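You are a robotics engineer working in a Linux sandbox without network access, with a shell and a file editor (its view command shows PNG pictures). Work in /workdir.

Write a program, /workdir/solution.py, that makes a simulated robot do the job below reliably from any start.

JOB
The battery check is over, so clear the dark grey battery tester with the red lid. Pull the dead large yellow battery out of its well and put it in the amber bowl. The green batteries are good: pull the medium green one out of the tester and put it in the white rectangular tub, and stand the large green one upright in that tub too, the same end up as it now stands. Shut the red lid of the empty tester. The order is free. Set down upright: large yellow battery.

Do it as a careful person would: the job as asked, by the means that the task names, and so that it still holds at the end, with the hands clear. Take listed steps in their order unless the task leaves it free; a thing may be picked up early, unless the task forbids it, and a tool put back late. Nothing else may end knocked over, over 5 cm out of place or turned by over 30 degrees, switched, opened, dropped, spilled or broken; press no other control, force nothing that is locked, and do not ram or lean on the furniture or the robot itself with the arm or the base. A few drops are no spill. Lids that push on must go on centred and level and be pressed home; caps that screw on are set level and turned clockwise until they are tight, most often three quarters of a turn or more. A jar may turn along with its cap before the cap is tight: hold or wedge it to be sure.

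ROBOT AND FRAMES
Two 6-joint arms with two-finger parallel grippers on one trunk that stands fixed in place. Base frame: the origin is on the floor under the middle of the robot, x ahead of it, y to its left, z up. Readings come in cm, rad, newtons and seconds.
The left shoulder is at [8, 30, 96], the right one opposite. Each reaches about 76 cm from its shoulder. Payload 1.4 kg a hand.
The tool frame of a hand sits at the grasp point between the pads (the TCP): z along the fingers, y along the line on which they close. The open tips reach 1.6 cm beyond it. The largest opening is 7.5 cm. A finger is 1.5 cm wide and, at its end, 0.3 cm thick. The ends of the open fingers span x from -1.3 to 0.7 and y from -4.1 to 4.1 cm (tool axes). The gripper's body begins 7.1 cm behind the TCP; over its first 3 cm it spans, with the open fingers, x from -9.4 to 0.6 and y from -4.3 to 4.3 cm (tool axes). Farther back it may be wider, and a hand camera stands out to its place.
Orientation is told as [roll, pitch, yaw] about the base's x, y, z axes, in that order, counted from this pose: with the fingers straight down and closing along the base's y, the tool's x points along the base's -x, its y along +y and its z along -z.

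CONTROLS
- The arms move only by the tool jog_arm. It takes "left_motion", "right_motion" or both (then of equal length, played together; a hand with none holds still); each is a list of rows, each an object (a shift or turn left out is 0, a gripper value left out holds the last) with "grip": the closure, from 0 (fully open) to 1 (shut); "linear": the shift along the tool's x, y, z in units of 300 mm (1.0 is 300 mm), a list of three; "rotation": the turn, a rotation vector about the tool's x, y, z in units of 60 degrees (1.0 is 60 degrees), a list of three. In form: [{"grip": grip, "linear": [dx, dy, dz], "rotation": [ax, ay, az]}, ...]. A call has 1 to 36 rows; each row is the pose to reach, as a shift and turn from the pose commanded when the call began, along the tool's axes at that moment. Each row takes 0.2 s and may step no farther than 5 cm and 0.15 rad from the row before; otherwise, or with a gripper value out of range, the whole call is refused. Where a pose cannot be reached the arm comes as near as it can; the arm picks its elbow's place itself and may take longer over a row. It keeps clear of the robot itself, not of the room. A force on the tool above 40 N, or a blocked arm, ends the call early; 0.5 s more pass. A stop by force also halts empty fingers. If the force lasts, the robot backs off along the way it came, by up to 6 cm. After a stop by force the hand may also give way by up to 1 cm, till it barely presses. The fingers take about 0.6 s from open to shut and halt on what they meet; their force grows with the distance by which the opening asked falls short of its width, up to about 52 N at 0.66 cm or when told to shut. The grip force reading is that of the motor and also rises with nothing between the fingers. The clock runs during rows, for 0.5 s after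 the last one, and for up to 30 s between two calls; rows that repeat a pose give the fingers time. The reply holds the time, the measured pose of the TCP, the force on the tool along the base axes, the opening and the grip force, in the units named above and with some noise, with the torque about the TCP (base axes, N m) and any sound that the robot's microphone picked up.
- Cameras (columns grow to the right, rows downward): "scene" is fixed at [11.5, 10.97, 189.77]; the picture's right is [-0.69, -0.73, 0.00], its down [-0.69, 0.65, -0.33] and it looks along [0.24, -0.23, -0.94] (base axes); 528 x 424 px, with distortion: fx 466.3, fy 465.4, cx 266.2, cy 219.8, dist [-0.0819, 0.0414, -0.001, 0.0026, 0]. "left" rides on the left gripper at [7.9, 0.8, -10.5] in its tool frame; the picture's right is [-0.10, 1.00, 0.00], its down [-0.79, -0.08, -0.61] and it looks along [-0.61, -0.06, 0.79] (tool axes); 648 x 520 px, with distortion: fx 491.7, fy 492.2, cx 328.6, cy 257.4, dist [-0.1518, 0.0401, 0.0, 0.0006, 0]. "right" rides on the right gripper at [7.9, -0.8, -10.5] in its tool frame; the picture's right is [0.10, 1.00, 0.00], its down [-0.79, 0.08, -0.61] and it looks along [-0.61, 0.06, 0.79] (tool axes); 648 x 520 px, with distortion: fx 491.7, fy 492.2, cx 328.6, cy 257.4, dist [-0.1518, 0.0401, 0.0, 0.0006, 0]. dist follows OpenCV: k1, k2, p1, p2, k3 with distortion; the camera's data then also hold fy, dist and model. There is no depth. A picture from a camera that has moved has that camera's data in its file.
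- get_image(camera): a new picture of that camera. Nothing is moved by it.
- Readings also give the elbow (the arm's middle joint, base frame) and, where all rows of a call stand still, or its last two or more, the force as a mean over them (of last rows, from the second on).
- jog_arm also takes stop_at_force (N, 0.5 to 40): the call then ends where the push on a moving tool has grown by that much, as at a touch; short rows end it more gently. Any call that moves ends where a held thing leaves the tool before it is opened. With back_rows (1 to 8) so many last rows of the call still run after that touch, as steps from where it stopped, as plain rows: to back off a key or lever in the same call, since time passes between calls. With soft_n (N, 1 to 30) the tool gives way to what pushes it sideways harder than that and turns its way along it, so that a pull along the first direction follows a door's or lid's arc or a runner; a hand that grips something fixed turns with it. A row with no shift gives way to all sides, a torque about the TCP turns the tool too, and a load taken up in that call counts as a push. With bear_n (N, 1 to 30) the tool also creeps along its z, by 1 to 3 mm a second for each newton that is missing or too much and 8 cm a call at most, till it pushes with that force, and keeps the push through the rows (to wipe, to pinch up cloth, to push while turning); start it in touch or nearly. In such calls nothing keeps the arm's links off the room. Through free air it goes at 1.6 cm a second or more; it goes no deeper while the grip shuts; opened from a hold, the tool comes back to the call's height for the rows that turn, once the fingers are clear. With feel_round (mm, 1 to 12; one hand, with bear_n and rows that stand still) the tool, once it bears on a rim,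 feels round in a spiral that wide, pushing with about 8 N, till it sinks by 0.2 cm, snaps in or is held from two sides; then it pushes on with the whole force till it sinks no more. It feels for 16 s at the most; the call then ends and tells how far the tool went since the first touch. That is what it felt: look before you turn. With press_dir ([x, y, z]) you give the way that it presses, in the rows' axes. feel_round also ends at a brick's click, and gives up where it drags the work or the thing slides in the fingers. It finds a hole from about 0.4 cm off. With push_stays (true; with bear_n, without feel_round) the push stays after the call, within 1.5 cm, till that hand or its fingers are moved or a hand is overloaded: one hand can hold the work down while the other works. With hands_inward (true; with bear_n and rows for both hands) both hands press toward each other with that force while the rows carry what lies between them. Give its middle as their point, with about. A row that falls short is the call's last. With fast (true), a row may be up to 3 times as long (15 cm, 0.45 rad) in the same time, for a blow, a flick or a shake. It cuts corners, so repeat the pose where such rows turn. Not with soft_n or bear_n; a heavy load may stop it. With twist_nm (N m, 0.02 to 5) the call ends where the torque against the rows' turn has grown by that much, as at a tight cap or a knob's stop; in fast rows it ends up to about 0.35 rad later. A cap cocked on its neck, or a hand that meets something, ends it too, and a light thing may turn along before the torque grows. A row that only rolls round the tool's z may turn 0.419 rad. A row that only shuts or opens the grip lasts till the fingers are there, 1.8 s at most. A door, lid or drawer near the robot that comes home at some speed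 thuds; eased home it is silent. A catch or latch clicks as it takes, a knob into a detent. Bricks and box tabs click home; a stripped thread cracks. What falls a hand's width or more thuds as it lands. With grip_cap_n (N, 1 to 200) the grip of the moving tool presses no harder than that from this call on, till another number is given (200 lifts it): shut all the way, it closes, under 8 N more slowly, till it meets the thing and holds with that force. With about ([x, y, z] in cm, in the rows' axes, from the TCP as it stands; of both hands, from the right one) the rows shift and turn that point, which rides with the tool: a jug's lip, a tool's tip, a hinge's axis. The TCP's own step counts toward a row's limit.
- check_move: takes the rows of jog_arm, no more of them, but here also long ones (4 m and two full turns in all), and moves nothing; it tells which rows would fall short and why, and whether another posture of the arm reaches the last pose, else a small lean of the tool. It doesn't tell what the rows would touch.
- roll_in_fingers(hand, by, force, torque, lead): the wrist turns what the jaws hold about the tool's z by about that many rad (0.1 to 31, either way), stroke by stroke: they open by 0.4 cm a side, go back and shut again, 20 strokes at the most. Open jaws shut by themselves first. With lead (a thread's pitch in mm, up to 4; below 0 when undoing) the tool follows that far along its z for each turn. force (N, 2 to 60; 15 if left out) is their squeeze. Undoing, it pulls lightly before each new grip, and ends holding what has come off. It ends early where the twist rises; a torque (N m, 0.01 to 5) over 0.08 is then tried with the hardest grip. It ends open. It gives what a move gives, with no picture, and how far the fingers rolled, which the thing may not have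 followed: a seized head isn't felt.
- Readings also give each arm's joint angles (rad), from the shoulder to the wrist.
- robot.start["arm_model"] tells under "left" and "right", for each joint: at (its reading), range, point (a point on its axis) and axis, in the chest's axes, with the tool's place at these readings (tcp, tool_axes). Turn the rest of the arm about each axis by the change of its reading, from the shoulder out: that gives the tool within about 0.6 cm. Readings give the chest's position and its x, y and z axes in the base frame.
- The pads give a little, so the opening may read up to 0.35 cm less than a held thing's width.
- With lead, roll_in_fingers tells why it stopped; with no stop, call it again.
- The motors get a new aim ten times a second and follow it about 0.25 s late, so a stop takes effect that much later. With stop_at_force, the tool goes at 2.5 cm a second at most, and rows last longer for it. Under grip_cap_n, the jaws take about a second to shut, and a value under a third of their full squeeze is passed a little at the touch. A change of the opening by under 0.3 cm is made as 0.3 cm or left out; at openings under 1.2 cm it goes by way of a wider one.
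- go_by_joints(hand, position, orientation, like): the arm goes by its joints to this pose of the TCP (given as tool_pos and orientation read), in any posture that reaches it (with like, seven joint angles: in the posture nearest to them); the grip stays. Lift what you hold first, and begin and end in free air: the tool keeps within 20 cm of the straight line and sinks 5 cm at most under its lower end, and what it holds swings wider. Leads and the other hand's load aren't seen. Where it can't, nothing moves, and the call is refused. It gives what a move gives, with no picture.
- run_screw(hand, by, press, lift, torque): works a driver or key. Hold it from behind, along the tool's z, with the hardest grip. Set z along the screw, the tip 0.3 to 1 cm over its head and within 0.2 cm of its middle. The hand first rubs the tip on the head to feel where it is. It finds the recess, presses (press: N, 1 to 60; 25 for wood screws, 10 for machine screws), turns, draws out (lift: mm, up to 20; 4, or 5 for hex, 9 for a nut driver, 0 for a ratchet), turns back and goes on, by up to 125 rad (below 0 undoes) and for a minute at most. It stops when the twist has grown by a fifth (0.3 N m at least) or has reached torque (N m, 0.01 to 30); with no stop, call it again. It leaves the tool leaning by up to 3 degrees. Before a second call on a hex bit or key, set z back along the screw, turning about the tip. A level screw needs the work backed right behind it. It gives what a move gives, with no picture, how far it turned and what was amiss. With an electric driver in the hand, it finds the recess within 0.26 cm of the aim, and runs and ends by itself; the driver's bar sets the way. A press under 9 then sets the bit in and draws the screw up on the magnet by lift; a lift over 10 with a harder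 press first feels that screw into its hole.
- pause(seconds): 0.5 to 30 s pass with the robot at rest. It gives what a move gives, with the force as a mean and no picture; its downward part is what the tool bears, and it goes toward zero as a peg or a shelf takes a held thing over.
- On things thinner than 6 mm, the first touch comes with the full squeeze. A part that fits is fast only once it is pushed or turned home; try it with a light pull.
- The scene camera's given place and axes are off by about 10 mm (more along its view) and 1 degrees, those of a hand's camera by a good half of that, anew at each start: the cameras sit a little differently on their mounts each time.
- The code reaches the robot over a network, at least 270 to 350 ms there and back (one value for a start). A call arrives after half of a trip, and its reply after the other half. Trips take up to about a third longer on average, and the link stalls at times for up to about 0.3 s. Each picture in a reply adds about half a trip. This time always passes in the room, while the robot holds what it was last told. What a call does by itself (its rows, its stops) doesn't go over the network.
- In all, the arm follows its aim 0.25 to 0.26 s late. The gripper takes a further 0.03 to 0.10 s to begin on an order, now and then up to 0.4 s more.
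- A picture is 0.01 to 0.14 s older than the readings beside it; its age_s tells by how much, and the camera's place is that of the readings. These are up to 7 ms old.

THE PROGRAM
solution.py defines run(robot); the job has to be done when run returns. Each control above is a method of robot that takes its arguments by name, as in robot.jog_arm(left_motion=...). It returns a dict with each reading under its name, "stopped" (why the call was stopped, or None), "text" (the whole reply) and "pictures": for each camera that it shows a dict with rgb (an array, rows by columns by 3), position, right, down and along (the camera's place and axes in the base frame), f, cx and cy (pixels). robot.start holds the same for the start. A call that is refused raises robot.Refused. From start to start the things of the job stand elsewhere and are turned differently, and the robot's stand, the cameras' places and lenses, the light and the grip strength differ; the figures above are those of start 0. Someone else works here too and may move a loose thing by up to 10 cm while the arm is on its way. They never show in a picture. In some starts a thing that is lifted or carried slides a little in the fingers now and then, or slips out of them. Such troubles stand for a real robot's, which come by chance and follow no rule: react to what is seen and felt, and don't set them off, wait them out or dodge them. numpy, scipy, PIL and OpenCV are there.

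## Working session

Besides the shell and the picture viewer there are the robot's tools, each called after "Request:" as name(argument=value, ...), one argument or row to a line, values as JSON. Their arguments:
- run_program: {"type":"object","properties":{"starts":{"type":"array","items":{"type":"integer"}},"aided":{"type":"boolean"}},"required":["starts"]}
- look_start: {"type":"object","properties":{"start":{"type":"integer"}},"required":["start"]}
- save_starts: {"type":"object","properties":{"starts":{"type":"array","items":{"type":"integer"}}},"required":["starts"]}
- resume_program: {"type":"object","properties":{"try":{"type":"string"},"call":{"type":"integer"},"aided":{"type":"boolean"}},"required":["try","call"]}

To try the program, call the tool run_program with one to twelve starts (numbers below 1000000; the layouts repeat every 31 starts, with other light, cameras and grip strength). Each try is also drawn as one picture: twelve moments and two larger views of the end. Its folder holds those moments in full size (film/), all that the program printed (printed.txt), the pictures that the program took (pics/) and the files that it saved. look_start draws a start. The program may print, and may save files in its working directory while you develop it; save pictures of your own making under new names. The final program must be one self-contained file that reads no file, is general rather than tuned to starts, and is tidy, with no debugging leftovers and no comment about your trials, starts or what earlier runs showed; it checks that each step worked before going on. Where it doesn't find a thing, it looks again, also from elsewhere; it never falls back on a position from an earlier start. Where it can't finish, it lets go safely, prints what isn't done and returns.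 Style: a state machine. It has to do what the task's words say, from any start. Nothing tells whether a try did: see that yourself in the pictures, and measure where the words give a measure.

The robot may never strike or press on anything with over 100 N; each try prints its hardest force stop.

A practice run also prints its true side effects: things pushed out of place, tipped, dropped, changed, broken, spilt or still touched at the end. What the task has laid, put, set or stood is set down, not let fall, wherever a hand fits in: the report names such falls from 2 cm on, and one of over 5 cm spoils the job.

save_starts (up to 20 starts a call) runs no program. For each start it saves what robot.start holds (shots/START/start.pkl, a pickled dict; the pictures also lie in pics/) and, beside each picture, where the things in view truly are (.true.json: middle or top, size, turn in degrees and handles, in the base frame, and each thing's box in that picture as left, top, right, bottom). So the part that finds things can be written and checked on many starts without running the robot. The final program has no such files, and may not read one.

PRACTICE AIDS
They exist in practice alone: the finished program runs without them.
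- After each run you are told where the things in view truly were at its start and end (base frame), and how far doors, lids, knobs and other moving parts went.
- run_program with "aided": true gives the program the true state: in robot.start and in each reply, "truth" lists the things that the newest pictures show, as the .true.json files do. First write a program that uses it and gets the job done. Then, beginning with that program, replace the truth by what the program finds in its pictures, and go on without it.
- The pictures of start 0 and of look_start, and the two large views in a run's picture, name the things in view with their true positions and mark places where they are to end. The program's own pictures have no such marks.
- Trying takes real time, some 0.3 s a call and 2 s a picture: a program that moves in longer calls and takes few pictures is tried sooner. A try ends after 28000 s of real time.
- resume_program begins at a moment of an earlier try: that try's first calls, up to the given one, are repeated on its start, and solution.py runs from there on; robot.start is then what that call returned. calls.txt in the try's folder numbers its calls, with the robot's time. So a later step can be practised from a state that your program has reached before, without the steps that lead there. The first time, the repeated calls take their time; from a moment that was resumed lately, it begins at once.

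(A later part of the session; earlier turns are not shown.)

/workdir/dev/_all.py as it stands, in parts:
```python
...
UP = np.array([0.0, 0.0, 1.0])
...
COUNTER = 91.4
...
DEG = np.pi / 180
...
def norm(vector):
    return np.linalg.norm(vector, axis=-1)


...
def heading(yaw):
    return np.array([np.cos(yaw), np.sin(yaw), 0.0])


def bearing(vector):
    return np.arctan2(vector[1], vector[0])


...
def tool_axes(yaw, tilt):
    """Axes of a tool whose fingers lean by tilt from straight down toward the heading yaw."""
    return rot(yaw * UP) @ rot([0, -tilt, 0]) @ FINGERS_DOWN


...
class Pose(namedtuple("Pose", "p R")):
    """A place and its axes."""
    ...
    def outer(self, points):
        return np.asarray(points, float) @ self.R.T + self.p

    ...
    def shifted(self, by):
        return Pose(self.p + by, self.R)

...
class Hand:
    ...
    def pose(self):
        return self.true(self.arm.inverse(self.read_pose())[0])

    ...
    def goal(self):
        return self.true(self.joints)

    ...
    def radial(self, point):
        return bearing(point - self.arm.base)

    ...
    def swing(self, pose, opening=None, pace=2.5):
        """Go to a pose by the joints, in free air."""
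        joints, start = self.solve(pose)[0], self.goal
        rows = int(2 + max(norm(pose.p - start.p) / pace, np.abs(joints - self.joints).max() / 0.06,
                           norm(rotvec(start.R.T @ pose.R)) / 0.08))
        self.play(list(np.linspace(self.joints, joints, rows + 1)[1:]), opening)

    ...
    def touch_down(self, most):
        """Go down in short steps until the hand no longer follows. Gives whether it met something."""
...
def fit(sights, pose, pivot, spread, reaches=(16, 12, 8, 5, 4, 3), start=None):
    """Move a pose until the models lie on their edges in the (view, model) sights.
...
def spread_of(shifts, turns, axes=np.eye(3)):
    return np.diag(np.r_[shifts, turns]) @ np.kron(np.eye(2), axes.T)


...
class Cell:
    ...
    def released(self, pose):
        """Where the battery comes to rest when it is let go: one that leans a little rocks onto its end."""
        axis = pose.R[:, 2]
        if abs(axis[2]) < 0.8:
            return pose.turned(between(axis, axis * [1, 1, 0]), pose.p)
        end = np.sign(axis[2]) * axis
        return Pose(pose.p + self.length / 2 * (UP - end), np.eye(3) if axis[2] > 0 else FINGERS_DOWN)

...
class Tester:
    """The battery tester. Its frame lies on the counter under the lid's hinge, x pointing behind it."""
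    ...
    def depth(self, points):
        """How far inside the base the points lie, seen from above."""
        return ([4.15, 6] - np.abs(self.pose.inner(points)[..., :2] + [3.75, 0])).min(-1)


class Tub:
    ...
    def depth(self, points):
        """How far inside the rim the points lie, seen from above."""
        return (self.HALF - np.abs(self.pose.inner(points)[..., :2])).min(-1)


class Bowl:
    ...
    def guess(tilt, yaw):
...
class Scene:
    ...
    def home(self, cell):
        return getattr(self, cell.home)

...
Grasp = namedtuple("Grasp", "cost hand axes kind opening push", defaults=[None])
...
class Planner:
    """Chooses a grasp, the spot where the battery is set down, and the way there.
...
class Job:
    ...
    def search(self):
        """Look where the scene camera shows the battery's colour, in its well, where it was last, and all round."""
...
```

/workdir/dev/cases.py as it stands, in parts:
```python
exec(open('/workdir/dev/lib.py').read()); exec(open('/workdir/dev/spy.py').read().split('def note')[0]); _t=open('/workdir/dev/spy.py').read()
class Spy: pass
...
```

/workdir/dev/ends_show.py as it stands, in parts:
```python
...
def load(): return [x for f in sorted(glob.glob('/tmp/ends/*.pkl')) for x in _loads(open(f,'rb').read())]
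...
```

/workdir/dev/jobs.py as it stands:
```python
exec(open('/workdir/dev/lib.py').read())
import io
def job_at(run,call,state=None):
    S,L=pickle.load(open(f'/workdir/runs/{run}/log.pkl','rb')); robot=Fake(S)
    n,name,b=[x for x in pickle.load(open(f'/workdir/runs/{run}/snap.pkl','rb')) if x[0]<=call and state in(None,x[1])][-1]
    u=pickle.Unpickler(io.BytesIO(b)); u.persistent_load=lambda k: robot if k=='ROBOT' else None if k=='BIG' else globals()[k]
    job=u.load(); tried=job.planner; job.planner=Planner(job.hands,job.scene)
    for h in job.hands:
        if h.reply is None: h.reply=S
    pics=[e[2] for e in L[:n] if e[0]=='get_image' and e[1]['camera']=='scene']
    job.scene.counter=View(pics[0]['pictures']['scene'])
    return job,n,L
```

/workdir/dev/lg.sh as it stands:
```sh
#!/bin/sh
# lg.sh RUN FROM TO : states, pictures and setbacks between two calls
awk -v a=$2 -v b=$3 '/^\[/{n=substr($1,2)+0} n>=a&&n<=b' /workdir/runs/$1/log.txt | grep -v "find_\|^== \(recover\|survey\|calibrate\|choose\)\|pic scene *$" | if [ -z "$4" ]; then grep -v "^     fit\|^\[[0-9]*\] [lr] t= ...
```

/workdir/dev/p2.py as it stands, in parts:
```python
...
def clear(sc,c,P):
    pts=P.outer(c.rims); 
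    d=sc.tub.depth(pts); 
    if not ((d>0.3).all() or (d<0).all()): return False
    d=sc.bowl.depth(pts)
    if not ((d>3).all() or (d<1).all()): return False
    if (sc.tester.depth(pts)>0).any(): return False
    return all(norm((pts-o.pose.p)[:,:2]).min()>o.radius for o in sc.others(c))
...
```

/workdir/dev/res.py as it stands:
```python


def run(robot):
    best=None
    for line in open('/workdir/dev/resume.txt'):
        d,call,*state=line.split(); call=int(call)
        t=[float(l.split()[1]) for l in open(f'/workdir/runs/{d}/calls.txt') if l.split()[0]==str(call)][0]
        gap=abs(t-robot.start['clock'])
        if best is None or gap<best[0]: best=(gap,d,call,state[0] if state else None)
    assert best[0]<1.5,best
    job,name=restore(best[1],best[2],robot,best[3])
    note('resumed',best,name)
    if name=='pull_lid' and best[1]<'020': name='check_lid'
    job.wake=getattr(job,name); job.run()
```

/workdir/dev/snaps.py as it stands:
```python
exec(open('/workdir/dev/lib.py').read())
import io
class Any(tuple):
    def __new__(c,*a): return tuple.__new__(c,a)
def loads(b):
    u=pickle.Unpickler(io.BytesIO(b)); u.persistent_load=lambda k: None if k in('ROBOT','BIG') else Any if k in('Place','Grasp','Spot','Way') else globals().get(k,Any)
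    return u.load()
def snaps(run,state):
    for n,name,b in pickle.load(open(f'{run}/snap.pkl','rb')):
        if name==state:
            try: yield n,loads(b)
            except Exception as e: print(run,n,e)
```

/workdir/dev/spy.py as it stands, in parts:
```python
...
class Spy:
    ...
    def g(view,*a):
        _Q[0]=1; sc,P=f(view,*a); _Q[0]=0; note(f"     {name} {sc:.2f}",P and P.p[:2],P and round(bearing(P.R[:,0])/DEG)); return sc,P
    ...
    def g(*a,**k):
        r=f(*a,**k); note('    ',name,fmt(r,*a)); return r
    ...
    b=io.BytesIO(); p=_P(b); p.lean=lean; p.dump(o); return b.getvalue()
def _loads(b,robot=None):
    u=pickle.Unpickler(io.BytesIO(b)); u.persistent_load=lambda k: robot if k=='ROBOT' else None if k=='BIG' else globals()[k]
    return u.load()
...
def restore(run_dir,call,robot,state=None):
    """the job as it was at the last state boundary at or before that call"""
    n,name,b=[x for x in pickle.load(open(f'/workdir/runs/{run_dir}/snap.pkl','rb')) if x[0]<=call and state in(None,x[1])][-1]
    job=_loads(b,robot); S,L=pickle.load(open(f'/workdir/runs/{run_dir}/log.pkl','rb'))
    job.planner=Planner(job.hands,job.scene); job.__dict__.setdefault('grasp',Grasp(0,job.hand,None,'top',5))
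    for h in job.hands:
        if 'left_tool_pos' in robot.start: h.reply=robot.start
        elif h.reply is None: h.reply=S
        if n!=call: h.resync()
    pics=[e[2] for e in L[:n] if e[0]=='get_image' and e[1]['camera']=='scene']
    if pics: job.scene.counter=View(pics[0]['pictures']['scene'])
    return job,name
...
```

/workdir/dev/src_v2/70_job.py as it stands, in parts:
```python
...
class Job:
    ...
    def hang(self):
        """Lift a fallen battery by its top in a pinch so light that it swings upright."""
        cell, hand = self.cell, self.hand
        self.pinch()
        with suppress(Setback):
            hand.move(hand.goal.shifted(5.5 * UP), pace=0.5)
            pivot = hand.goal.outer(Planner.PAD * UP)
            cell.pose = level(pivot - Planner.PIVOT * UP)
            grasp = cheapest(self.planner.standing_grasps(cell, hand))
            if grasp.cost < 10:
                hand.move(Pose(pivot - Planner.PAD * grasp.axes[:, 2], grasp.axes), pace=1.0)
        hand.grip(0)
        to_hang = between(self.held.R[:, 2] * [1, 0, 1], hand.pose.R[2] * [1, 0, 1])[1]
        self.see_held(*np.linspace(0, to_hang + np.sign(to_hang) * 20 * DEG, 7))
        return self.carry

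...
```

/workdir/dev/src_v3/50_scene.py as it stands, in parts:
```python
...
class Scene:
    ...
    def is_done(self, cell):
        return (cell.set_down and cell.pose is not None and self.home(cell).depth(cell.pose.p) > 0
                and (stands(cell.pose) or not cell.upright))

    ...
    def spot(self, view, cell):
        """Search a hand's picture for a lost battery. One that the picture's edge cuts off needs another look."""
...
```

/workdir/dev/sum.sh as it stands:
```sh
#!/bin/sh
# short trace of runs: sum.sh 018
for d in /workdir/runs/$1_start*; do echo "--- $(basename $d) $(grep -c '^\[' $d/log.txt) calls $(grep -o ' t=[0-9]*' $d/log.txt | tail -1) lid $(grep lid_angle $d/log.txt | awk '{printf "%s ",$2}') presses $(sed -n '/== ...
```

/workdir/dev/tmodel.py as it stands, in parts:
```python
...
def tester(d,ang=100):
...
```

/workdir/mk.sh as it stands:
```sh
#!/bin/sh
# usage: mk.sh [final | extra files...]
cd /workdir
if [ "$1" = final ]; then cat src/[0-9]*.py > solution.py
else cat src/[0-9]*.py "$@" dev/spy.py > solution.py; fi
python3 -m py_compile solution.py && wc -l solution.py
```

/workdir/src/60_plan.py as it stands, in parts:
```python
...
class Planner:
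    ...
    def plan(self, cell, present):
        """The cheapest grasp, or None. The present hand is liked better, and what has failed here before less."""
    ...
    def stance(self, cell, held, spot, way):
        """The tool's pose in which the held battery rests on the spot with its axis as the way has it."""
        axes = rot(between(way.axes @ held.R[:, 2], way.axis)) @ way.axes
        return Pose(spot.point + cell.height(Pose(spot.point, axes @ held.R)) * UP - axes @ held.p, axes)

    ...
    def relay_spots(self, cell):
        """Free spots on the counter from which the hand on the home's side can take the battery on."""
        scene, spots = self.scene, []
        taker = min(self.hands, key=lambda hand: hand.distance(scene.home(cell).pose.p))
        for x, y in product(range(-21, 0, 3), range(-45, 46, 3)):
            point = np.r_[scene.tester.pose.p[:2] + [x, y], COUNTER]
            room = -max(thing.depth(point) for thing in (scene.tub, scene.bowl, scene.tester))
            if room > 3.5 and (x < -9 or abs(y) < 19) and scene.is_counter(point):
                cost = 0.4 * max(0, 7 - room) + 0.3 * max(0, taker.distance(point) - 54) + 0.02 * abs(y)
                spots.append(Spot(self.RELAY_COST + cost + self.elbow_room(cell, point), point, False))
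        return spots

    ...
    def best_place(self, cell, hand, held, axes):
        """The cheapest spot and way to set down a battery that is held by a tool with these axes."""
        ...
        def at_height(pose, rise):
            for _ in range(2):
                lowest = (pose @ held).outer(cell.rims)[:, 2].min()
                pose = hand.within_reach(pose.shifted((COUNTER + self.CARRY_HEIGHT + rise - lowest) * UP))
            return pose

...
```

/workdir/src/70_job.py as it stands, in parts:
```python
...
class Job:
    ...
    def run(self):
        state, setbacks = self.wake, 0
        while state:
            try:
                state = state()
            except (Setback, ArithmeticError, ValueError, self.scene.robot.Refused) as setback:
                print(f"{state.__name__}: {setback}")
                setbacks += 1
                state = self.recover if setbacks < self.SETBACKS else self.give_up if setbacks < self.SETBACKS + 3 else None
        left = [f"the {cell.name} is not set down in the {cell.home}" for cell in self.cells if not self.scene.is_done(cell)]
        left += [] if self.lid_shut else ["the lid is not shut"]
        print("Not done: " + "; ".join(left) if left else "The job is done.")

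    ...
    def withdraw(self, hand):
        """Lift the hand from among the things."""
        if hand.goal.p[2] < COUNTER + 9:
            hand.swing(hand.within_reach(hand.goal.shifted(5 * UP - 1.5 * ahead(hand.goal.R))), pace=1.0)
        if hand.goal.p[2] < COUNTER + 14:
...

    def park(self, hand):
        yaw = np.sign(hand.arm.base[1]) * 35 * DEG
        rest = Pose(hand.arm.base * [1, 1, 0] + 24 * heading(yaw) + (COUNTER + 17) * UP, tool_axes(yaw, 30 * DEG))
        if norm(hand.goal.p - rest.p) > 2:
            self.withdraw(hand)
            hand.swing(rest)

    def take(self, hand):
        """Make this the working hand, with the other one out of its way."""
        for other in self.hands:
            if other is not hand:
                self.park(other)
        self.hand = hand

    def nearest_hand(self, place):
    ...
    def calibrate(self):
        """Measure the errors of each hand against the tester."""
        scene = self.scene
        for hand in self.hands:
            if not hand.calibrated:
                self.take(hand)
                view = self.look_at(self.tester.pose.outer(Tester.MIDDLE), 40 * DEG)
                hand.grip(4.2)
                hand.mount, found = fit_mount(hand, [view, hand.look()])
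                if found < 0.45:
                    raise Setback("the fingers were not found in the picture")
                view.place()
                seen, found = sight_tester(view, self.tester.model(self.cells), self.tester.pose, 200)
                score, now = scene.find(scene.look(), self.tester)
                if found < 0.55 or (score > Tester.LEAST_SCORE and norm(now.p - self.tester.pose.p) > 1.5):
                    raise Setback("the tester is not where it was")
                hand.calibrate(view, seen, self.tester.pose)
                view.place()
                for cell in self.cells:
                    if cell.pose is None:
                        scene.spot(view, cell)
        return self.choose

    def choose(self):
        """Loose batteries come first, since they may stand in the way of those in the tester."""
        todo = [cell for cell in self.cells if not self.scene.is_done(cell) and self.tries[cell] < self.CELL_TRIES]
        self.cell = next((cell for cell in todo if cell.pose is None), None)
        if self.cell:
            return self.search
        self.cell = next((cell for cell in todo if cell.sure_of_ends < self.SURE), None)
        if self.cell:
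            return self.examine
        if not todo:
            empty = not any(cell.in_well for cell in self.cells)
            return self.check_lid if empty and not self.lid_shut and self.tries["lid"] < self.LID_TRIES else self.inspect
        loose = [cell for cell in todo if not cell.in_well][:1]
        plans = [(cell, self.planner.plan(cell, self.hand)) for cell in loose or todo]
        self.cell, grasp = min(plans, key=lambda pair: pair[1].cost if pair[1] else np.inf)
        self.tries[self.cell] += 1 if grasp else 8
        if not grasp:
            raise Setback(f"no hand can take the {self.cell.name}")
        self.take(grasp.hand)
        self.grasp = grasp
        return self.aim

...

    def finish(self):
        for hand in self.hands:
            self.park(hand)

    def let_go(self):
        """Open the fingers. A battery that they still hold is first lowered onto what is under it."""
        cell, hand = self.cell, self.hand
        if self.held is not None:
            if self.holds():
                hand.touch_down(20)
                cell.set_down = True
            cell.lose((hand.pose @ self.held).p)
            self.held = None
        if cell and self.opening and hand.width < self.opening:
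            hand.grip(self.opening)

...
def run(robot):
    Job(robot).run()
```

```bash
cd /workdir; python3 - <<'E'
import sys; sys.path.insert(0,'/workdir/dev'); from ed import sub
sub('60_plan.py','range(-45, 46, 3)','range(-51, 52, 3)')
E
python3 - <<'E'
exec(open('/workdir/dev/jobs.py').read())
for call in (91,156):
    job,n,L=job_at('036_start6',call,'carry'); pl=job.planner; c=job.cell
    p=pl.best_place(c,job.hand,job.held,job.hand.goal.R); print(n,round(p.cost,1),p.spot,p.way.axis)
    c.pose=c.released(pl.stance(c,job.held,p.spot,p.way)@job.held); g=pl.plan(c,job.hand); print(g.kind,g.hand.side,g.cost)
E
awk 'length>120{print FILENAME":"FNR": "$0}' src/*.py; python3 -m pyflakes --version 2>/dev/null; python3 -m pycodestyle --version 2>/dev/null
```

```text
89 14.3 Spot(cost=3.96, point=array([ 51.15, -34.29,  91.4 ]), is_home=False) [0.01 1.   0.02]
neck right 3.23106117387193
154 12.2 Spot(cost=3.96, point=array([ 51.16, -34.29,  91.4 ]), is_home=False) [-0.2   0.98 -0.01]
neck right 3.130803224578246
src/50_scene.py:84:     options = [fit([(view, model)], guess, guess.outer(Tester.MIDDLE), spread_of([2, 2, 0], [0, 0, 0.2]), (6, 4, 3, 3))[::-1]
src/60_plan.py:292:             way = [first, at_height(middle.shifted(-bow * heading(hand.radial(middle.p))), rise), last, at_height(down, 0)]
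src/70_job.py:25:                 state = self.recover if setbacks < self.SETBACKS else self.give_up if setbacks < self.SETBACKS + 3 else None
src/70_job.py:26:         left = [f"the {cell.name} is not set down in the {cell.home}" for cell in self.cells if not self.scene.is_done(cell)]
src/70_job.py:162:             return self.check_lid if empty and not self.lid_shut and self.tries["lid"] < self.LID_TRIES else self.inspect
src/70_job.py:178:         targets += [self.tester.pose.p + [x, y, 0] for x, y in ((-16, -8), (-16, 8), (-10, -22), (-10, 22), (3, -12), (3, 12))]
```

```bash
cd /workdir; python3 - <<'E'
import sys; sys.path.insert(0,'/workdir/dev'); from ed import sub
sub('50_scene.py','''    options = [fit([(view, model)], guess, guess.outer(Tester.MIDDLE), spread_of([2, 2, 0], [0, 0, 0.2]), (6, 4, 3, 3))[::-1]
''','''    spread = spread_of([2, 2, 0], [0, 0, 0.2])
    options = [fit([(view, model)], guess, guess.outer(Tester.MIDDLE), spread, (6, 4, 3, 3))[::-1]
''')
sub('60_plan.py','''            way = [first, at_height(middle.shifted(-bow * heading(hand.radial(middle.p))), rise), last, at_height(down, 0)]
''','''            middle = at_height(middle.shifted(-bow * heading(hand.radial(middle.p))), rise)
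            way = [first, middle, last, at_height(down, 0)]
''')
sub('70_job.py','''        while state:
''','''        while state and setbacks < self.SETBACKS + 3:
''')
sub('70_job.py','''                state = self.recover if setbacks < self.SETBACKS else self.give_up if setbacks < self.SETBACKS + 3 else None
        left = [f"the {cell.name} is not set down in the {cell.home}" for cell in self.cells if not self.scene.is_done(cell)]
''','''                state = self.recover if setbacks < self.SETBACKS else self.give_up
        left = [f"the {cell.name} is not set down in the {cell.home}"
                for cell in self.cells if not self.scene.is_done(cell)]
''')
sub('70_job.py','''            empty = not any(cell.in_well for cell in self.cells)
            return self.check_lid if empty and not self.lid_shut and self.tries["lid"] < self.LID_TRIES else self.inspect
''','''            leave_lid = self.lid_shut or self.tries["lid"] >= self.LID_TRIES or any(cell.in_well for cell in self.cells)
            return self.inspect if leave_lid else self.check_lid
''')
sub('70_job.py','''        targets += [self.tester.pose.p + [x, y, 0] for x, y in ((-16, -8), (-16, 8), (-10, -22), (-10, 22), (3, -12), (3, 12))]
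''','''        targets += [self.tester.pose.p + [x, side * y, 0] for x, y in ((-16, 8), (-10, 22), (3, 12)) for side in (-1, 1)]
''')
sub('70_job.py','''                hand.touch_down(20)
''','''                with suppress(Setback):
                    hand.touch_down(20)
''')
for name,doc in dict(close="Grip the battery; the opening tells whether it is in the fingers.",
   lift="Draw the battery straight up, and look at how it sits in the fingers.",
   lower="Lower the battery until it rests on the floor of its spot.",
   release="Take the weight off the battery and open the fingers.",
   verify="Look whether the battery has stayed as it was set down.",
   wake="Move both arms out of the scene camera's view of the counter.").items():
    sub('70_job.py',f'    def {name}(self):\n',f'    def {name}(self):\n        """{doc}"""\n')
E
awk 'length>120{print FILENAME":"FNR": "$0}' src/*.py; grep -n "def wake" -A16 src/70_job.py | head -30
```

```text
src/70_job.py:180:         targets += [self.tester.pose.p + [x, side * y, 0] for x, y in ((-16, 8), (-10, 22), (3, 12)) for side in (-1, 1)]
108:    def wake(self):
109-        """Move both arms out of the scene camera's view of the counter."""
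110-        for hand in self.hands:
111-            self.park(hand)
112-        return self.survey
113-
114-    def survey(self):
115-        """Map the counter. What the scene camera does not show is looked for with the hands."""
116-        scene, self.cell = self.scene, None
117-        for hand in self.hands:
118-            self.park(hand)
119-        scene.counter = scene.look()
120-        missing = scene.survey(scene.counter, [scene.tester, scene.tub, scene.bowl])
121-        for side in (30, 0, -30):
122-            if missing:
123-                target = np.array([58, side, COUNTER])
124-                self.take(self.nearest_hand(target))
```

```bash
cd /workdir; python3 - <<'E'
import sys; sys.path.insert(0,'/workdir/dev'); from ed import sub
sub('70_job.py','''        targets += [self.tester.pose.p + [x, side * y, 0] for x, y in ((-16, 8), (-10, 22), (3, 12)) for side in (-1, 1)]
''','''        targets += [self.tester.pose.p + [x, side * y, 0]
                    for x, y in ((-16, 8), (-10, 22), (3, 12)) for side in (-1, 1)]
''')
sub('70_job.py','''    def wake(self):
        """Move both arms out of the scene camera's view of the counter."""
        for hand in self.hands:
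            self.park(hand)
        return self.survey

''','')
sub('70_job.py','state, setbacks = self.wake, 0','state, setbacks = self.survey, 0')
sub('70_job.py','''        scene, self.cell = self.scene, None
        for hand in self.hands:
            self.park(hand)
''','''        scene, self.cell = self.scene, None
        self.park(*self.hands)
''')
sub('70_job.py','''    def park(self, hand):
        yaw = np.sign(hand.arm.base[1]) * 35 * DEG
        rest = Pose(hand.arm.base * [1, 1, 0] + 24 * heading(yaw) + (COUNTER + 17) * UP, tool_axes(yaw, 30 * DEG))
        if norm(hand.goal.p - rest.p) > 2:
            self.withdraw(hand)
            hand.swing(rest)
''','''    def park(self, *hands):
        """Move hands out of the scene camera's view of the counter."""
        for hand in hands:
            yaw = np.sign(hand.arm.base[1]) * 35 * DEG
            rest = Pose(hand.arm.base * [1, 1, 0] + 24 * heading(yaw) + (COUNTER + 17) * UP, tool_axes(yaw, 30 * DEG))
            if norm(hand.goal.p - rest.p) > 2:
                self.withdraw(hand)
                hand.swing(rest)
''')
sub('70_job.py','''        for other in self.hands:
            if other is not hand:
                self.park(other)
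        self.hand = hand
''','''        self.park(*[other for other in self.hands if other is not hand])
        self.hand = hand
''')
sub('70_job.py','''        scene = self.scene
        for hand in self.hands:
            self.park(hand)
''','''        scene = self.scene
        self.park(*self.hands)
''')
sub('70_job.py','''    def finish(self):
        for hand in self.hands:
            self.park(hand)
''','''    def finish(self):
        self.park(*self.hands)
''')
s=open('/workdir/dev/res.py').read()
s=s.replace("    job.wake=getattr(job,name); job.run()","""    def first():
        del job.survey; return getattr(job,name)
    job.survey=first; job.run()""")
open('/workdir/dev/res.py','w').write(s)
s=open('/workdir/dev/spy.py').read()
s=s.replace("None if k=='BIG' else globals()[k]","None if k=='BIG' else _Old if k in('Place','Grasp','Spot','Way') and _OLD[0] else globals()[k]")
s=s.replace("def _loads(","""_OLD=[False]
class _Old(tuple):
    def __new__(c,*a): return tuple.__new__(c,a)
def _loads(""")
s=s.replace("    job=_loads(b,robot); S,L","    _OLD[0]=run_dir<'035'; job=_loads(b,robot); S,L")
s=s.replace("    job.planner=Planner(job.hands,job.scene); job.__dict__.setdefault('grasp',Grasp(0,job.hand,None,'top',5))","""    job.planner=Planner(job.hands,job.scene)
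    if _OLD[0]:
        job.grasp=Grasp(0,job.hand,None,'top',5); job.place=None; job.tries.clear(); job.__dict__.setdefault('inspected',[])
        for c in job.cells: c.__dict__.setdefault('sure_of_ends',np.inf if c.pose is not None else 0); c.__dict__.setdefault('set_down',job.scene.home(c).depth(c.pose.p)>0 if c.pose is not None else False)""")
open('/workdir/dev/spy.py','w').write(s)
E
./mk.sh; grep -n "== search\|== examine" runs/030_start13/log.txt | head -3; dev/lg.sh 030_start13 140 180 | cut -c1-150 | head -20
```

```text
2048 solution.py
11:== search large green battery 
24:== examine large green battery 
73:== search large green battery 
[142] pic right 
     plan ('large yellow', ('right', (2.5)))
== aim large yellow right tilt 58 yaw 13 slope 0 skew 0 at [67.16 -4.57 95.73] up [0. 0. 1.]
[146] pic right 
== reach large yellow 
[150] pic right 
== close large yellow 
== lift large yellow 
[153] r t=363 n=7 read=[ 67.07  -5.64 100.27] F=[5.1 2.2 1.6] w=0.0 gf=41.6 stopped in row 7 (right hand): the held thing left the tool; 
!! SETBACK lift the right arm stopped: stopped in row 7 (right hand): the held thing left the tool; 
[158] pic scene large[66.3, -6.3, 94.4]t180
== search large yellow 
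     patches []
[161] pic right 
     plan ('large yellow', ('right', (2.8)))
== aim large yellow right tilt 60 yaw 22 slope 0 skew 0 at [67.11 -4.87 95.23] up [0. 0. 1.]
[164] pic right 
== reach large yellow 
[168] pic right 
[171] pic right 
```

Request:
run_program(
  starts=[2,5,13,14,15,19],
)

```text
start 2: the program ran to its end; ended at 358 s after 203 calls; force stops 0; side effects: none; picture: runs/037_start2/film.png
truly, at the start (base frame, cm): large battery middle [67.0, 18.4, 95.6], turned -90.0 degrees; amber bowl middle [57.0, 40.9, 93.6], turned -159.0 degrees; medium battery middle [67.0, 14.2, 96.2], turned -90.0 degrees; battery tub middle [58.0, -15.6, 93.4], turned -20.0 degrees; large battery middle [54.0, 14.0, 94.4], turned 87.0 degrees; battery tester lid middle [70.4, 15.0, 101.3], turned to 100.0 degrees (shut 0.0, open 100.0); battery tester middle [66.2, 15.0, 95.0], turned -90.0 degrees; headlamp middle [65.4, -54.4, 95.8], turned -96.0 degrees; led candle middle [75.6, -12.7, 99.3], turned 60.0 degrees; headlamp band middle [69.0, -60.7, 93.1], its own corners [[63.3, -58.0, 91.5], [64.1, -50.4, 91.5], [64.1, -50.4, 94.7], [63.3, -58.0, 94.7]], 18% lying open; led candle middle [74.1, 52.4, 99.4], turned 10.0 degrees; bunch of bananas middle [77.8, -37.6, 107.7], turned -90.0 degrees; led candle middle [74.4, -53.5, 100.6], turned 110.0 degrees; banana stand middle [80.2, -35.8, 106.5], turned -90.0 degrees
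truly, at the end (base frame, cm): large battery middle [57.9, 40.0, 95.0], turned -67.0 degrees; amber bowl middle [57.0, 40.9, 93.6], turned -159.0 degrees; medium battery middle [62.2, -15.2, 94.3], turned -77.0 degrees; battery tub middle [58.0, -15.6, 93.4], turned -20.0 degrees; large battery middle [53.0, -13.2, 94.8], turned 63.0 degrees; battery tester lid middle [66.3, 15.2, 99.2], turned to -0.0 degrees (shut 0.0, open 100.0); headlamp switch middle [61.7, -54.0, 98.2], slid to -0.0 (shut 0.0, open 0.2); headlamp head middle [61.0, -53.9, 95.0], turned to 0.0 degrees (shut 0.0, open 60.0); tail cap middle [60.5, -70.7, 107.2], turned -160.0 degrees; short flashlight switch middle [59.9, -68.9, 95.8], slid to -0.0 (shut 0.0, open 0.2); headlamp middle [65.4, -54.4, 95.8], turned -96.0 degrees
truly, parts that move: battery tester lid turns from 0 (shut) to 100 (open) degrees: 100 at the start, -0 to 100 on the way, -0 at the end; headlamp switch slides from 0 (shut) to 2 (open) mm: -0 at the start, -0 to -0 on the way, -0 at the end; headlamp head turns from 0 (shut) to 60 (open) degrees: 0 at the start, 0 to 0 on the way, 0 at the end; short flashlight switch slides from 0 (shut) to 2 (open) mm: -0 at the start, -0 to -0 on the way, -0 at the end; two-way radio seven key slides from 0 (shut) to 1 (open) mm: -0 at the start, -0 to -0 on the way, -0 at the end; two-way radio four key slides from 0 (shut) to 1 (open) mm: -0 at the start, -0 to -0 on the way, -0 at the end; tap lever turns from 0 (shut) to 35 (open) degrees: 0 at the start, 0 to 0 on the way, 0 at the end; two-way radio weather key slides from 0 (shut) to 2 (open) mm: -0 at the start, -0 to -0 on the way, -0 at the end
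The job is done.

start 5: the program ran to its end; ended at 361 s after 192 calls; force stops 0; side effects: none; picture: runs/037_start5/film.png
truly, at the start (base frame, cm): large battery middle [67.0, 8.4, 95.6], turned -90.0 degrees; amber bowl middle [54.7, 30.0, 93.6], turned 12.0 degrees; medium battery middle [67.0, 4.2, 96.2], turned -90.0 degrees; battery tub middle [57.2, -17.0, 93.4], turned 136.0 degrees; large battery middle [50.0, 3.9, 94.4], turned -118.0 degrees; battery tester lid middle [70.4, 5.0, 101.3], turned to 100.0 degrees (shut 0.0, open 100.0); led candle middle [75.6, -22.7, 99.3], turned 60.0 degrees; battery tester middle [66.2, 5.0, 95.0], turned -90.0 degrees; headlamp middle [65.4, -64.4, 95.8], turned -96.0 degrees
truly, at the end (base frame, cm): large battery middle [56.2, 29.3, 95.0], turned -76.0 degrees; amber bowl middle [54.7, 30.0, 93.6], turned 12.0 degrees; medium battery middle [55.1, -15.4, 94.3], turned -108.0 degrees; battery tub middle [57.4, -17.2, 93.4], turned 135.0 degrees; large battery middle [60.3, -19.1, 94.8], turned 160.0 degrees; battery tester lid middle [67.3, 5.2, 99.2], turned to -0.0 degrees (shut 0.0, open 100.0); headlamp switch middle [61.7, -64.0, 98.2], slid to -0.0 (shut 0.0, open 0.2); headlamp head middle [61.0, -63.9, 95.0], turned to 0.0 degrees (shut 0.0, open 60.0)
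truly, parts that move: battery tester lid turns from 0 (shut) to 100 (open) degrees: 100 at the start, -0 to 100 on the way, -0 at the end; two-way radio talk key slides from 0 (shut) to 2 (open) mm: -0 at the start, -0 to -0 on the way, -0 at the end; two-way radio power knob turns from 0 (shut) to 240 (open) degrees: 0 at the start, 0 to 0 on the way, 0 at the end; tap lever turns from 0 (shut) to 35 (open) degrees: 0 at the start, 0 to 0 on the way, 0 at the end; headlamp switch slides from 0 (shut) to 2 (open) mm: -0 at the start, -0 to -0 on the way, -0 at the end; headlamp head turns from 0 (shut) to 60 (open) degrees: 0 at the start, 0 to 0 on the way, 0 at the end
carry: the right arm stopped: stopped in row 10 (right hand): the held thing left the tool; the commanded pose is now the measured one
The job is done.

start 13: the program ran to its end; ended at 361 s after 204 calls; force stops 0; side effects: none; picture: runs/037_start13/film.png
truly, at the start (base frame, cm): large battery middle [67.0, -11.6, 95.6], turned -90.0 degrees; amber bowl middle [58.9, 18.9, 93.6], turned 4.0 degrees; medium battery middle [67.0, -15.8, 96.2], turned -90.0 degrees; battery tub middle [59.3, -38.1, 93.4], turned 66.0 degrees; large battery middle [48.0, -21.0, 94.4], turned -35.0 degrees; battery tester lid middle [70.4, -15.0, 101.3], turned to 100.0 degrees (shut 0.0, open 100.0); battery tester middle [66.2, -15.0, 95.0], turned -90.0 degrees; petroleum jelly tub middle [50.4, 60.3, 96.1], turned -88.0 degrees; led candle middle [74.1, 22.4, 99.4], turned 10.0 degrees; led candle middle [75.6, -42.7, 99.3], turned 60.0 degrees; bunch of bananas middle [77.6, 41.3, 108.7], turned -90.0 degrees; banana stand middle [80.1, 40.7, 106.5], turned -90.0 degrees
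truly, at the end (base frame, cm): large battery middle [59.9, 18.3, 95.0], turned -38.0 degrees; amber bowl middle [58.9, 18.9, 93.6], turned 4.0 degrees; medium battery middle [58.3, -42.1, 94.3], turned -115.0 degrees; battery tub middle [59.3, -38.1, 93.4], turned 66.0 degrees; large battery middle [61.4, -34.4, 94.8], turned -54.0 degrees; battery tester lid middle [67.8, -15.1, 99.2], turned to -0.0 degrees (shut 0.0, open 100.0); petroleum jelly tub middle [50.4, 60.3, 96.1], turned -88.0 degrees
truly, parts that move: battery tester lid turns from 0 (shut) to 100 (open) degrees: 100 at the start, -0 to 100 on the way, -0 at the end; two-way radio weather key slides from 0 (shut) to 2 (open) mm: -0 at the start, -0 to -0 on the way, -0 at the end; two-way radio talk key slides from 0 (shut) to 2 (open) mm: -0 at the start, -0 to -0 on the way, -0 at the end; two-way radio one key slides from 0 (shut) to 1 (open) mm: -0 at the start, -0 to -0 on the way, -0 at the end; two-way radio four key slides from 0 (shut) to 1 (open) mm: -0 at the start, -0 to -0 on the way, -0 at the end; two-way radio seven key slides from 0 (shut) to 1 (open) mm: -0 at the start, -0 to -0 on the way, -0 at the end; two-way radio two key slides from 0 (shut) to 1 (open) mm: -0 at the start, -0 to -0 on the way, -0 at the end; two-way radio five key slides from 0 (shut) to 1 (open) mm: -0 at the start, -0 to -0 on the way, -0 at the end
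reach: the right arm stopped: stopped in row 1 (right hand): the held thing left the tool; the commanded pose is now the measured one
The job is done.

start 14: the program ran to its end; ended at 359 s after 210 calls; force stops 0; side effects: none; picture: runs/037_start14/film.png
truly, at the start (base frame, cm): large battery middle [67.0, -1.6, 95.6], turned -90.0 degrees; amber bowl middle [55.4, 21.3, 93.6], turned 19.0 degrees; medium battery middle [67.0, -5.8, 96.2], turned -90.0 degrees; battery tub middle [52.0, -26.8, 93.4], turned -91.0 degrees; large battery middle [47.6, -8.9, 94.4], turned -1.0 degrees; battery tester lid middle [70.4, -5.0, 101.3], turned to 100.0 degrees (shut 0.0, open 100.0); battery tester middle [66.2, -5.0, 95.0], turned -90.0 degrees; led candle middle [74.1, 32.4, 99.4], turned 10.0 degrees
truly, at the end (base frame, cm): large battery middle [56.1, 21.3, 95.0], turned -62.0 degrees; amber bowl middle [55.4, 21.3, 93.6], turned 19.0 degrees; medium battery middle [52.0, -29.4, 94.3], turned -111.0 degrees; battery tub middle [52.0, -26.8, 93.4], turned -91.0 degrees; large battery middle [52.5, -21.2, 94.8], turned -17.0 degrees; battery tester lid middle [66.9, -5.3, 99.2], turned to -0.0 degrees (shut 0.0, open 100.0)
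truly, parts that move: battery tester lid turns from 0 (shut) to 100 (open) degrees: 100 at the start, -0 to 100 on the way, -0 at the end; tap lever turns from 0 (shut) to 35 (open) degrees: 0 at the start, 0 to 0 on the way, 0 at the end
The job is done.

start 15: the program ran to its end; ended at 298 s after 152 calls; force stops 0; side effects: none; picture: runs/037_start15/film.png
truly, at the start (base frame, cm): large battery middle [67.0, 18.4, 95.6], turned -90.0 degrees; amber bowl middle [65.4, 34.7, 93.6], turned 4.0 degrees; medium battery middle [67.0, 14.2, 96.2], turned -90.0 degrees; battery tub middle [57.5, -13.4, 93.4], turned 123.0 degrees; large battery middle [50.3, 2.4, 94.4], turned 145.0 degrees; battery tester lid middle [70.4, 15.0, 101.3], turned to 100.0 degrees (shut 0.0, open 100.0); battery tester middle [66.2, 15.0, 95.0], turned -90.0 degrees; headlamp middle [65.4, -54.4, 95.8], turned -96.0 degrees; led candle middle [75.6, -12.7, 99.3], turned 60.0 degrees; led candle middle [74.1, 52.4, 99.4], turned 10.0 degrees; headlamp band middle [69.0, -60.7, 93.1], its own corners [[63.3, -58.0, 91.5], [64.1, -50.4, 91.5], [64.1, -50.4, 94.7], [63.3, -58.0, 94.7]], 18% lying open; bunch of bananas middle [77.8, -37.6, 107.7], turned -90.0 degrees; banana stand middle [80.2, -35.8, 106.5], turned -90.0 degrees; led candle middle [74.4, -53.5, 100.6], turned 110.0 degrees
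truly, at the end (base frame, cm): large battery middle [65.9, 34.5, 95.0], turned -74.0 degrees; amber bowl middle [65.4, 34.7, 93.6], turned 3.0 degrees; medium battery middle [56.1, -10.0, 94.3], turned -133.0 degrees; battery tub middle [57.5, -13.4, 93.4], turned 122.0 degrees; large battery middle [60.7, -15.6, 94.8], turned 123.0 degrees; battery tester lid middle [67.4, 15.2, 99.2], turned to -0.0 degrees (shut 0.0, open 100.0); headlamp switch middle [61.7, -54.0, 98.2], slid to -0.0 (shut 0.0, open 0.2); headlamp head middle [61.0, -53.9, 95.0], turned to 0.0 degrees (shut 0.0, open 60.0)
truly, parts that move: battery tester lid turns from 0 (shut) to 100 (open) degrees: 100 at the start, -0 to 100 on the way, -0 at the end; two-way radio talk key slides from 0 (shut) to 2 (open) mm: -0 at the start, -0 to -0 on the way, -0 at the end; two-way radio power knob turns from 0 (shut) to 240 (open) degrees: 0 at the start, 0 to 0 on the way, 0 at the end; two-way radio weather key slides from 0 (shut) to 2 (open) mm: -0 at the start, -0 to -0 on the way, -0 at the end; two-way radio one key slides from 0 (shut) to 1 (open) mm: -0 at the start, -0 to -0 on the way, -0 at the end; two-way radio four key slides from 0 (shut) to 1 (open) mm: -0 at the start, -0 to -0 on the way, -0 at the end; two-way radio two key slides from 0 (shut) to 1 (open) mm: -0 at the start, -0 to -0 on the way, -0 at the end; two-way radio five key slides from 0 (shut) to 1 (open) mm: -0 at the start, -0 to -0 on the way, -0 at the end
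The job is done.

start 19: the program ran to its end; ended at 382 s after 203 calls; force stops 0; side effects: none; picture: runs/037_start19/film.png
truly, at the start (base frame, cm): large battery middle [67.0, 18.4, 95.6], turned -90.0 degrees; amber bowl middle [65.1, 34.1, 93.6], turned 91.0 degrees; medium battery middle [67.0, 14.2, 96.2], turned -90.0 degrees; battery tub middle [57.4, -16.7, 93.4], turned 96.0 degrees; large battery middle [54.1, 6.6, 94.4], turned -28.0 degrees; battery tester lid middle [70.4, 15.0, 101.3], turned to 100.0 degrees (shut 0.0, open 100.0); battery tester middle [66.2, 15.0, 95.0], turned -90.0 degrees; headlamp head middle [61.0, -53.9, 95.0], turned to 0.0 degrees (shut 0.0, open 60.0); headlamp switch middle [61.7, -54.0, 98.2], slid to -0.0 (shut 0.0, open 0.2); headlamp middle [65.4, -54.4, 95.8], turned -96.0 degrees; led candle middle [75.6, -12.7, 99.3], turned 60.0 degrees; headlamp band middle [69.0, -60.7, 93.1], its own corners [[63.3, -58.0, 91.5], [64.1, -50.4, 91.5], [64.1, -50.4, 94.7], [63.3, -58.0, 94.7]], 18% lying open; led candle middle [74.1, 52.4, 99.4], turned 10.0 degrees; bunch of bananas middle [77.8, -37.6, 107.7], turned -90.0 degrees; banana stand middle [80.2, -35.8, 106.5], turned -90.0 degrees; led candle middle [74.4, -53.5, 100.6], turned 110.0 degrees
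truly, at the end (base frame, cm): large battery middle [65.7, 33.2, 95.0], turned -75.0 degrees; amber bowl middle [65.1, 34.1, 93.6], turned 91.0 degrees; medium battery middle [58.9, -19.7, 94.3], turned -106.0 degrees; battery tub middle [57.4, -16.7, 93.4], turned 96.0 degrees; large battery middle [58.9, -11.6, 94.8], turned -46.0 degrees; battery tester lid middle [67.2, 15.8, 99.2], turned to -0.0 degrees (shut 0.0, open 100.0); headlamp switch middle [61.7, -54.0, 98.2], slid to -0.0 (shut 0.0, open 0.2); headlamp head middle [61.0, -53.9, 95.0], turned to 0.0 degrees (shut 0.0, open 60.0); tail cap middle [60.5, -70.7, 107.2], turned -160.0 degrees
truly, parts that move: battery tester lid turns from 0 (shut) to 100 (open) degrees: 100 at the start, -0 to 100 on the way, -0 at the end; headlamp head turns from 0 (shut) to 60 (open) degrees: 0 at the start, 0 to 0 on the way, 0 at the end; headlamp switch slides from 0 (shut) to 2 (open) mm: -0 at the start, -0 to -0 on the way, -0 at the end; two-way radio weather key slides from 0 (shut) to 2 (open) mm: -0 at the start, -0 to -0 on the way, -0 at the end; two-way radio talk key slides from 0 (shut) to 2 (open) mm: -0 at the start, -0 to -0 on the way, -0 at the end; two-way radio one key slides from 0 (shut) to 1 (open) mm: -0 at the start, -0 to -0 on the way, -0 at the end; two-way radio four key slides from 0 (shut) to 1 (open) mm: -0 at the start, -0 to -0 on the way, -0 at the end; two-way radio two key slides from 0 (shut) to 1 (open) mm: -0 at the start, -0 to -0 on the way, -0 at the end
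The job is done.
```

```bash
cd /workdir; dev/sum.sh 037; n=$(awk '/^\[/{n=substr($1,2)+0} /SETBACK/{print n; exit}' runs/037_start13/log.txt); dev/lg.sh 037_start13 $((n-9)) $((n+2)) all | grep -v "route\|end_ev" | cut -c1-150; python3 - <<'E'
exec(open('/workdir/dev/snaps.py').read())
for run in ('037_start2','037_start19'):
    out=[]; last=None
    for n,name,b in pickle.load(open(f'/workdir/runs/{run}/snap.pkl','rb')):
        p=loads(b).tester.pose
        if p is not None and (last is None or norm(p.p-last)>0.35): out.append(f"{n}:{name}{p.p[:2]}{bearing(p.R[:,0])/DEG:.0f}"); last=p.p
    print(run,' '.join(out))
E
```

```text
--- 037_start13 204 calls  t=360 lid 100 0  presses 8 clicks 1
[18] == search large green battery 
[60] reach the right arm stopped: stopped in row 1 (right hand): the held thing left the tool; the commanded pose i
--- 037_start14 210 calls  t=358 lid 100 1  presses 13 clicks 1
[18] == search large green battery 
--- 037_start15 152 calls  t=298 lid 100 0  presses 11 clicks 1
[18] == search large green battery 
--- 037_start19 203 calls  t=381 lid 100 0  presses 14 clicks 1
[18] == search large green battery 
--- 037_start2 203 calls  t=358 lid 100 0  presses 10 clicks 1
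[18] == search large green battery 
--- 037_start5 192 calls  t=361 lid 100 1  presses 10 clicks 1
[19] == search large green battery 
[43] carry the right arm stopped: stopped in row 10 (right hand): the held thing left the tool; the commanded pose 
[48] == search large green battery 
[51] == examine large green battery 
[51] r t=97 n=4 read=[ 58.26 -15.88 104.33] F=[-5.9 -2.3 -2.5] w=7.47 gf=0.0  
[52] pic right 
     fit [ 69.91 -13.61  91.45] up=[-0.   -0.01  1.  ] f=0.74 
[53] r t=99 n=4 read=[ 63.16 -15.92 100.05] F=[6.  2.3 2.8] w=3.35 gf=0.1  
== reach medium green 
[54] r t=100 n=3 read=[ 64.   -15.8   98.79] F=[-5.5 -0.4 -0.6] w=3.35 gf=0.1  
[55] r t=102 n=1 read=[ 64.12 -15.86  98.24] F=[1.8 1.  1.6] w=3.35 gf=0.0  
[56] r t=102 n=1 read=[ 63.94 -16.    97.71] F=[0.5 0.4 2.1] w=3.35 gf=0.1  
[57] r t=104 n=1 read=[ 63.79 -15.97  97.51] F=[-1.9 -1.  -0.9] w=3.35 gf=0.0  
[58] pic right 
     fit [ 69.55 -13.66  91.57] up=[ 0.   -0.01  1.  ] f=0.72 
[59] r t=106 n=7 read=[ 66.46 -15.85  97.29] F=[-2.9  0.  -0.6] w=3.38 gf=2.4  
[60] r t=108 n=1 read=[ 67.08 -15.72  97.69] F=[0.  0.6 0.9] w=3.35 gf=0.0 stopped in row 1 (right hand): the held thing left the tool; 
!! SETBACK reach the right arm stopped: stopped in row 1 (right hand): the held thing left the tool; 
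[61] r t=110 n=7 read=[ 65.56 -15.8  102.18] F=[6.4 1.4 0.3] w=3.35 gf=0.1  
[62] r t=112 n=4 read=[ 62.67 -16.56 106.4 ] F=[10.6  1.9  3.4] w=7.5 gf=0.0  
037_start2 7:calibrate[69.87 14.54]0 57:reach[69.81 15.06]-1 67:close[69.43 15.29]-1 175:pull_lid[68.62 14.78]-1
037_start19 7:calibrate[70.94 15.23]0 69:close[70.68 15.46]0 108:close[70.32 15.82]2 168:pull_lid[70.62 15.73]2 192:choose[70.42 16.25]2
```

```bash
cd /workdir; python3 - <<'E'
import pickle,glob,numpy as np,os,re
lay={}
for run in sorted(glob.glob('runs/*')):
    if not os.path.exists(run+'/log.pkl'): continue
    try: S,L=pickle.load(open(run+'/log.pkl','rb'))
    except Exception: continue
    z=[t['centre'][2] for e in L for t in (e[2].get('truth') or []) if t['name']=='battery tester']
    st=int(run.split('start')[1].split('_')[0]) if re.search(r'start\d+',run) else -1
    if z: lay.setdefault(st,[]).append(max(z))
print({k:max(v) for k,v in sorted(lay.items())})
E
ls runs | sed 's/.*start//' | sort -n | uniq -c | awk '{printf "%s:%s ",$2,$1}'
```

```text
0:11 1:7 2:5 3:7 4:3 5:6 6:6 7:4 8:4 9:1 10:2 11:1 12:1 13:4 14:6 15:1 16:1 19:2 36:4 Traceback (most recent call last):
  File "<stdin>", line 7, in <module>
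KeyError: 2
```

```bash
cd /workdir; python3 - <<'E'
import pickle,glob,numpy as np,os,re
lay={}
for run in sorted(glob.glob('runs/*')):
    if not os.path.exists(run+'/log.pkl'): continue
    try:
        S,L=pickle.load(open(run+'/log.pkl','rb'))
        z=[t['centre'][2] for e in L for t in (e[2].get('truth') or []) if t['name']=='battery tester']
    except Exception: continue
    st=int(run.split('start')[1].split('_')[0])
    if z: lay.setdefault(st,[]).append(max(z))
print({k:max(v) for k,v in sorted(lay.items())})
E
printf '030_start13 158 search\n032_start3 216\n032_start0 103\n' > dev/resume.txt; for x in "032_start3 200 222" "032_start0 90 108"; do dev/lg.sh $x | cut -c1-150 | grep -v "route\|plan" | head -14; done; grep -n "^== " runs/030_start13/log.txt | sed -n '1,200p' | awk -F: '{print $2}' | tr '\n' ' ' | cut -c1-10
```

```text
{0: 95.0, 1: 95.0, 2: 95.0, 3: 95.0, 4: 95.0, 5: 95.0, 6: 95.0, 7: 95.0, 8: 95.0, 10: 95.0, 13: 95.0, 14: 95.0, 19: 95.0, 36: 95.0}
== close large yellow 
== lift large yellow 
[209] pic left large[67.0, 18.1, 98.9] lid[70.0, 15.1, 101.3]a100.0 medium[66.7, 14.1, 96.2] tester[65.8, 14.9, 95.0]
== carry large yellow 
!! staged drop large yellow [ 62.63  18.81 100.91]
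!! SETBACK carry staged drop
[217] pic scene large[64.6, 17.0, 97.2]t8 medium[66.5, 14.2, 96.2]
== search large yellow 
     patches []
[220] pic left 
== examine large yellow 
[222] pic left 
[91] pic right 
== close medium green 
== lift medium green 
[96] pic right medium[51.8, -10.9, 98.9]t1
== carry medium green 
!! staged drop medium green [ 48.23 -33.3   99.81]
!! SETBACK carry staged drop
[104] pic scene large[39.3, -28.4, 93.5]t90 medium[49.8, -28.1, 93.1]t90 tub[44.7, -32.2, 93.4]
== search medium green 
     patches [([ 50.4 , -29.44]), ([ 40.87, -31.06])]
[107] pic right 
     end_evidence -0.2
== aim medium green right tilt 30 yaw -43 slope -7 skew 38 at [ 49.18 -28.78  93.18] up [-0.99 -0.12 -0.01]
== survey 
```

```bash
cd /workdir; printf '030_start13 157 survey\n032_start3 216 survey\n032_start0 103 survey\n' > dev/resume.txt; grep -h "^157 " runs/030_start13/calls.txt; grep -h "^216 " runs/032_start3/calls.txt; grep -h "^103 " runs/032_start0/calls.txt; ./mk.sh dev/res.py
```

```text
157 299.0 s get_image
216 398.8 s jog_arm
103 286.4 s jog_arm
2064 solution.py
```

Request:
resume_program(
  try="030_start13",
  call=157,
  aided=true,
)

```text
start 13: the program ran to its end; ended at 600 s after 165 calls; force stops 0; side effects: none; picture: runs/038_start13/film.png
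truly, at the start (base frame, cm): large battery middle [67.0, -11.6, 95.6], turned -90.0 degrees; amber bowl middle [58.9, 18.9, 93.6], turned 4.0 degrees; medium battery middle [67.0, -15.8, 96.2], turned -90.0 degrees; battery tub middle [59.3, -38.1, 93.4], turned 66.0 degrees; large battery middle [48.0, -21.0, 94.4], turned -35.0 degrees; battery tester lid middle [70.4, -15.0, 101.3], turned to 100.0 degrees (shut 0.0, open 100.0); battery tester middle [66.2, -15.0, 95.0], turned -90.0 degrees; petroleum jelly tub middle [50.4, 60.3, 96.1], turned -88.0 degrees; led candle middle [74.1, 22.4, 99.4], turned 10.0 degrees; led candle middle [75.6, -42.7, 99.3], turned 60.0 degrees; bunch of bananas middle [77.6, 41.3, 108.7], turned -90.0 degrees; banana stand middle [80.1, 40.7, 106.5], turned -90.0 degrees
truly, at the end (base frame, cm): large battery middle [59.1, 18.4, 95.0], turned -42.0 degrees; amber bowl middle [58.9, 18.9, 93.6], turned 4.0 degrees; medium battery middle [62.4, -35.0, 94.3], turned -102.0 degrees; battery tub middle [60.3, -38.7, 93.4], turned 61.0 degrees; large battery middle [58.2, -42.0, 94.8], turned -19.0 degrees; battery tester lid middle [67.4, -15.2, 99.2], turned to -0.0 degrees (shut 0.0, open 100.0); petroleum jelly tub middle [50.4, 60.3, 96.1], turned -88.0 degrees
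truly, parts that move: battery tester lid turns from 0 (shut) to 100 (open) degrees: 100 at the start, -0 to 100 on the way, -0 at the end; tap lever turns from 0 (shut) to 35 (open) degrees: 0 at the start, 0 to 0 on the way, 0 at the end; two-way radio enter key slides from 0 (shut) to 1 (open) mm: -0 at the start, -0 to -0 on the way, -0 at the end
carry: the right arm stopped: stopped in row 4 (right hand): the held thing left the tool; the commanded pose is now the measured one
The job is done.
```

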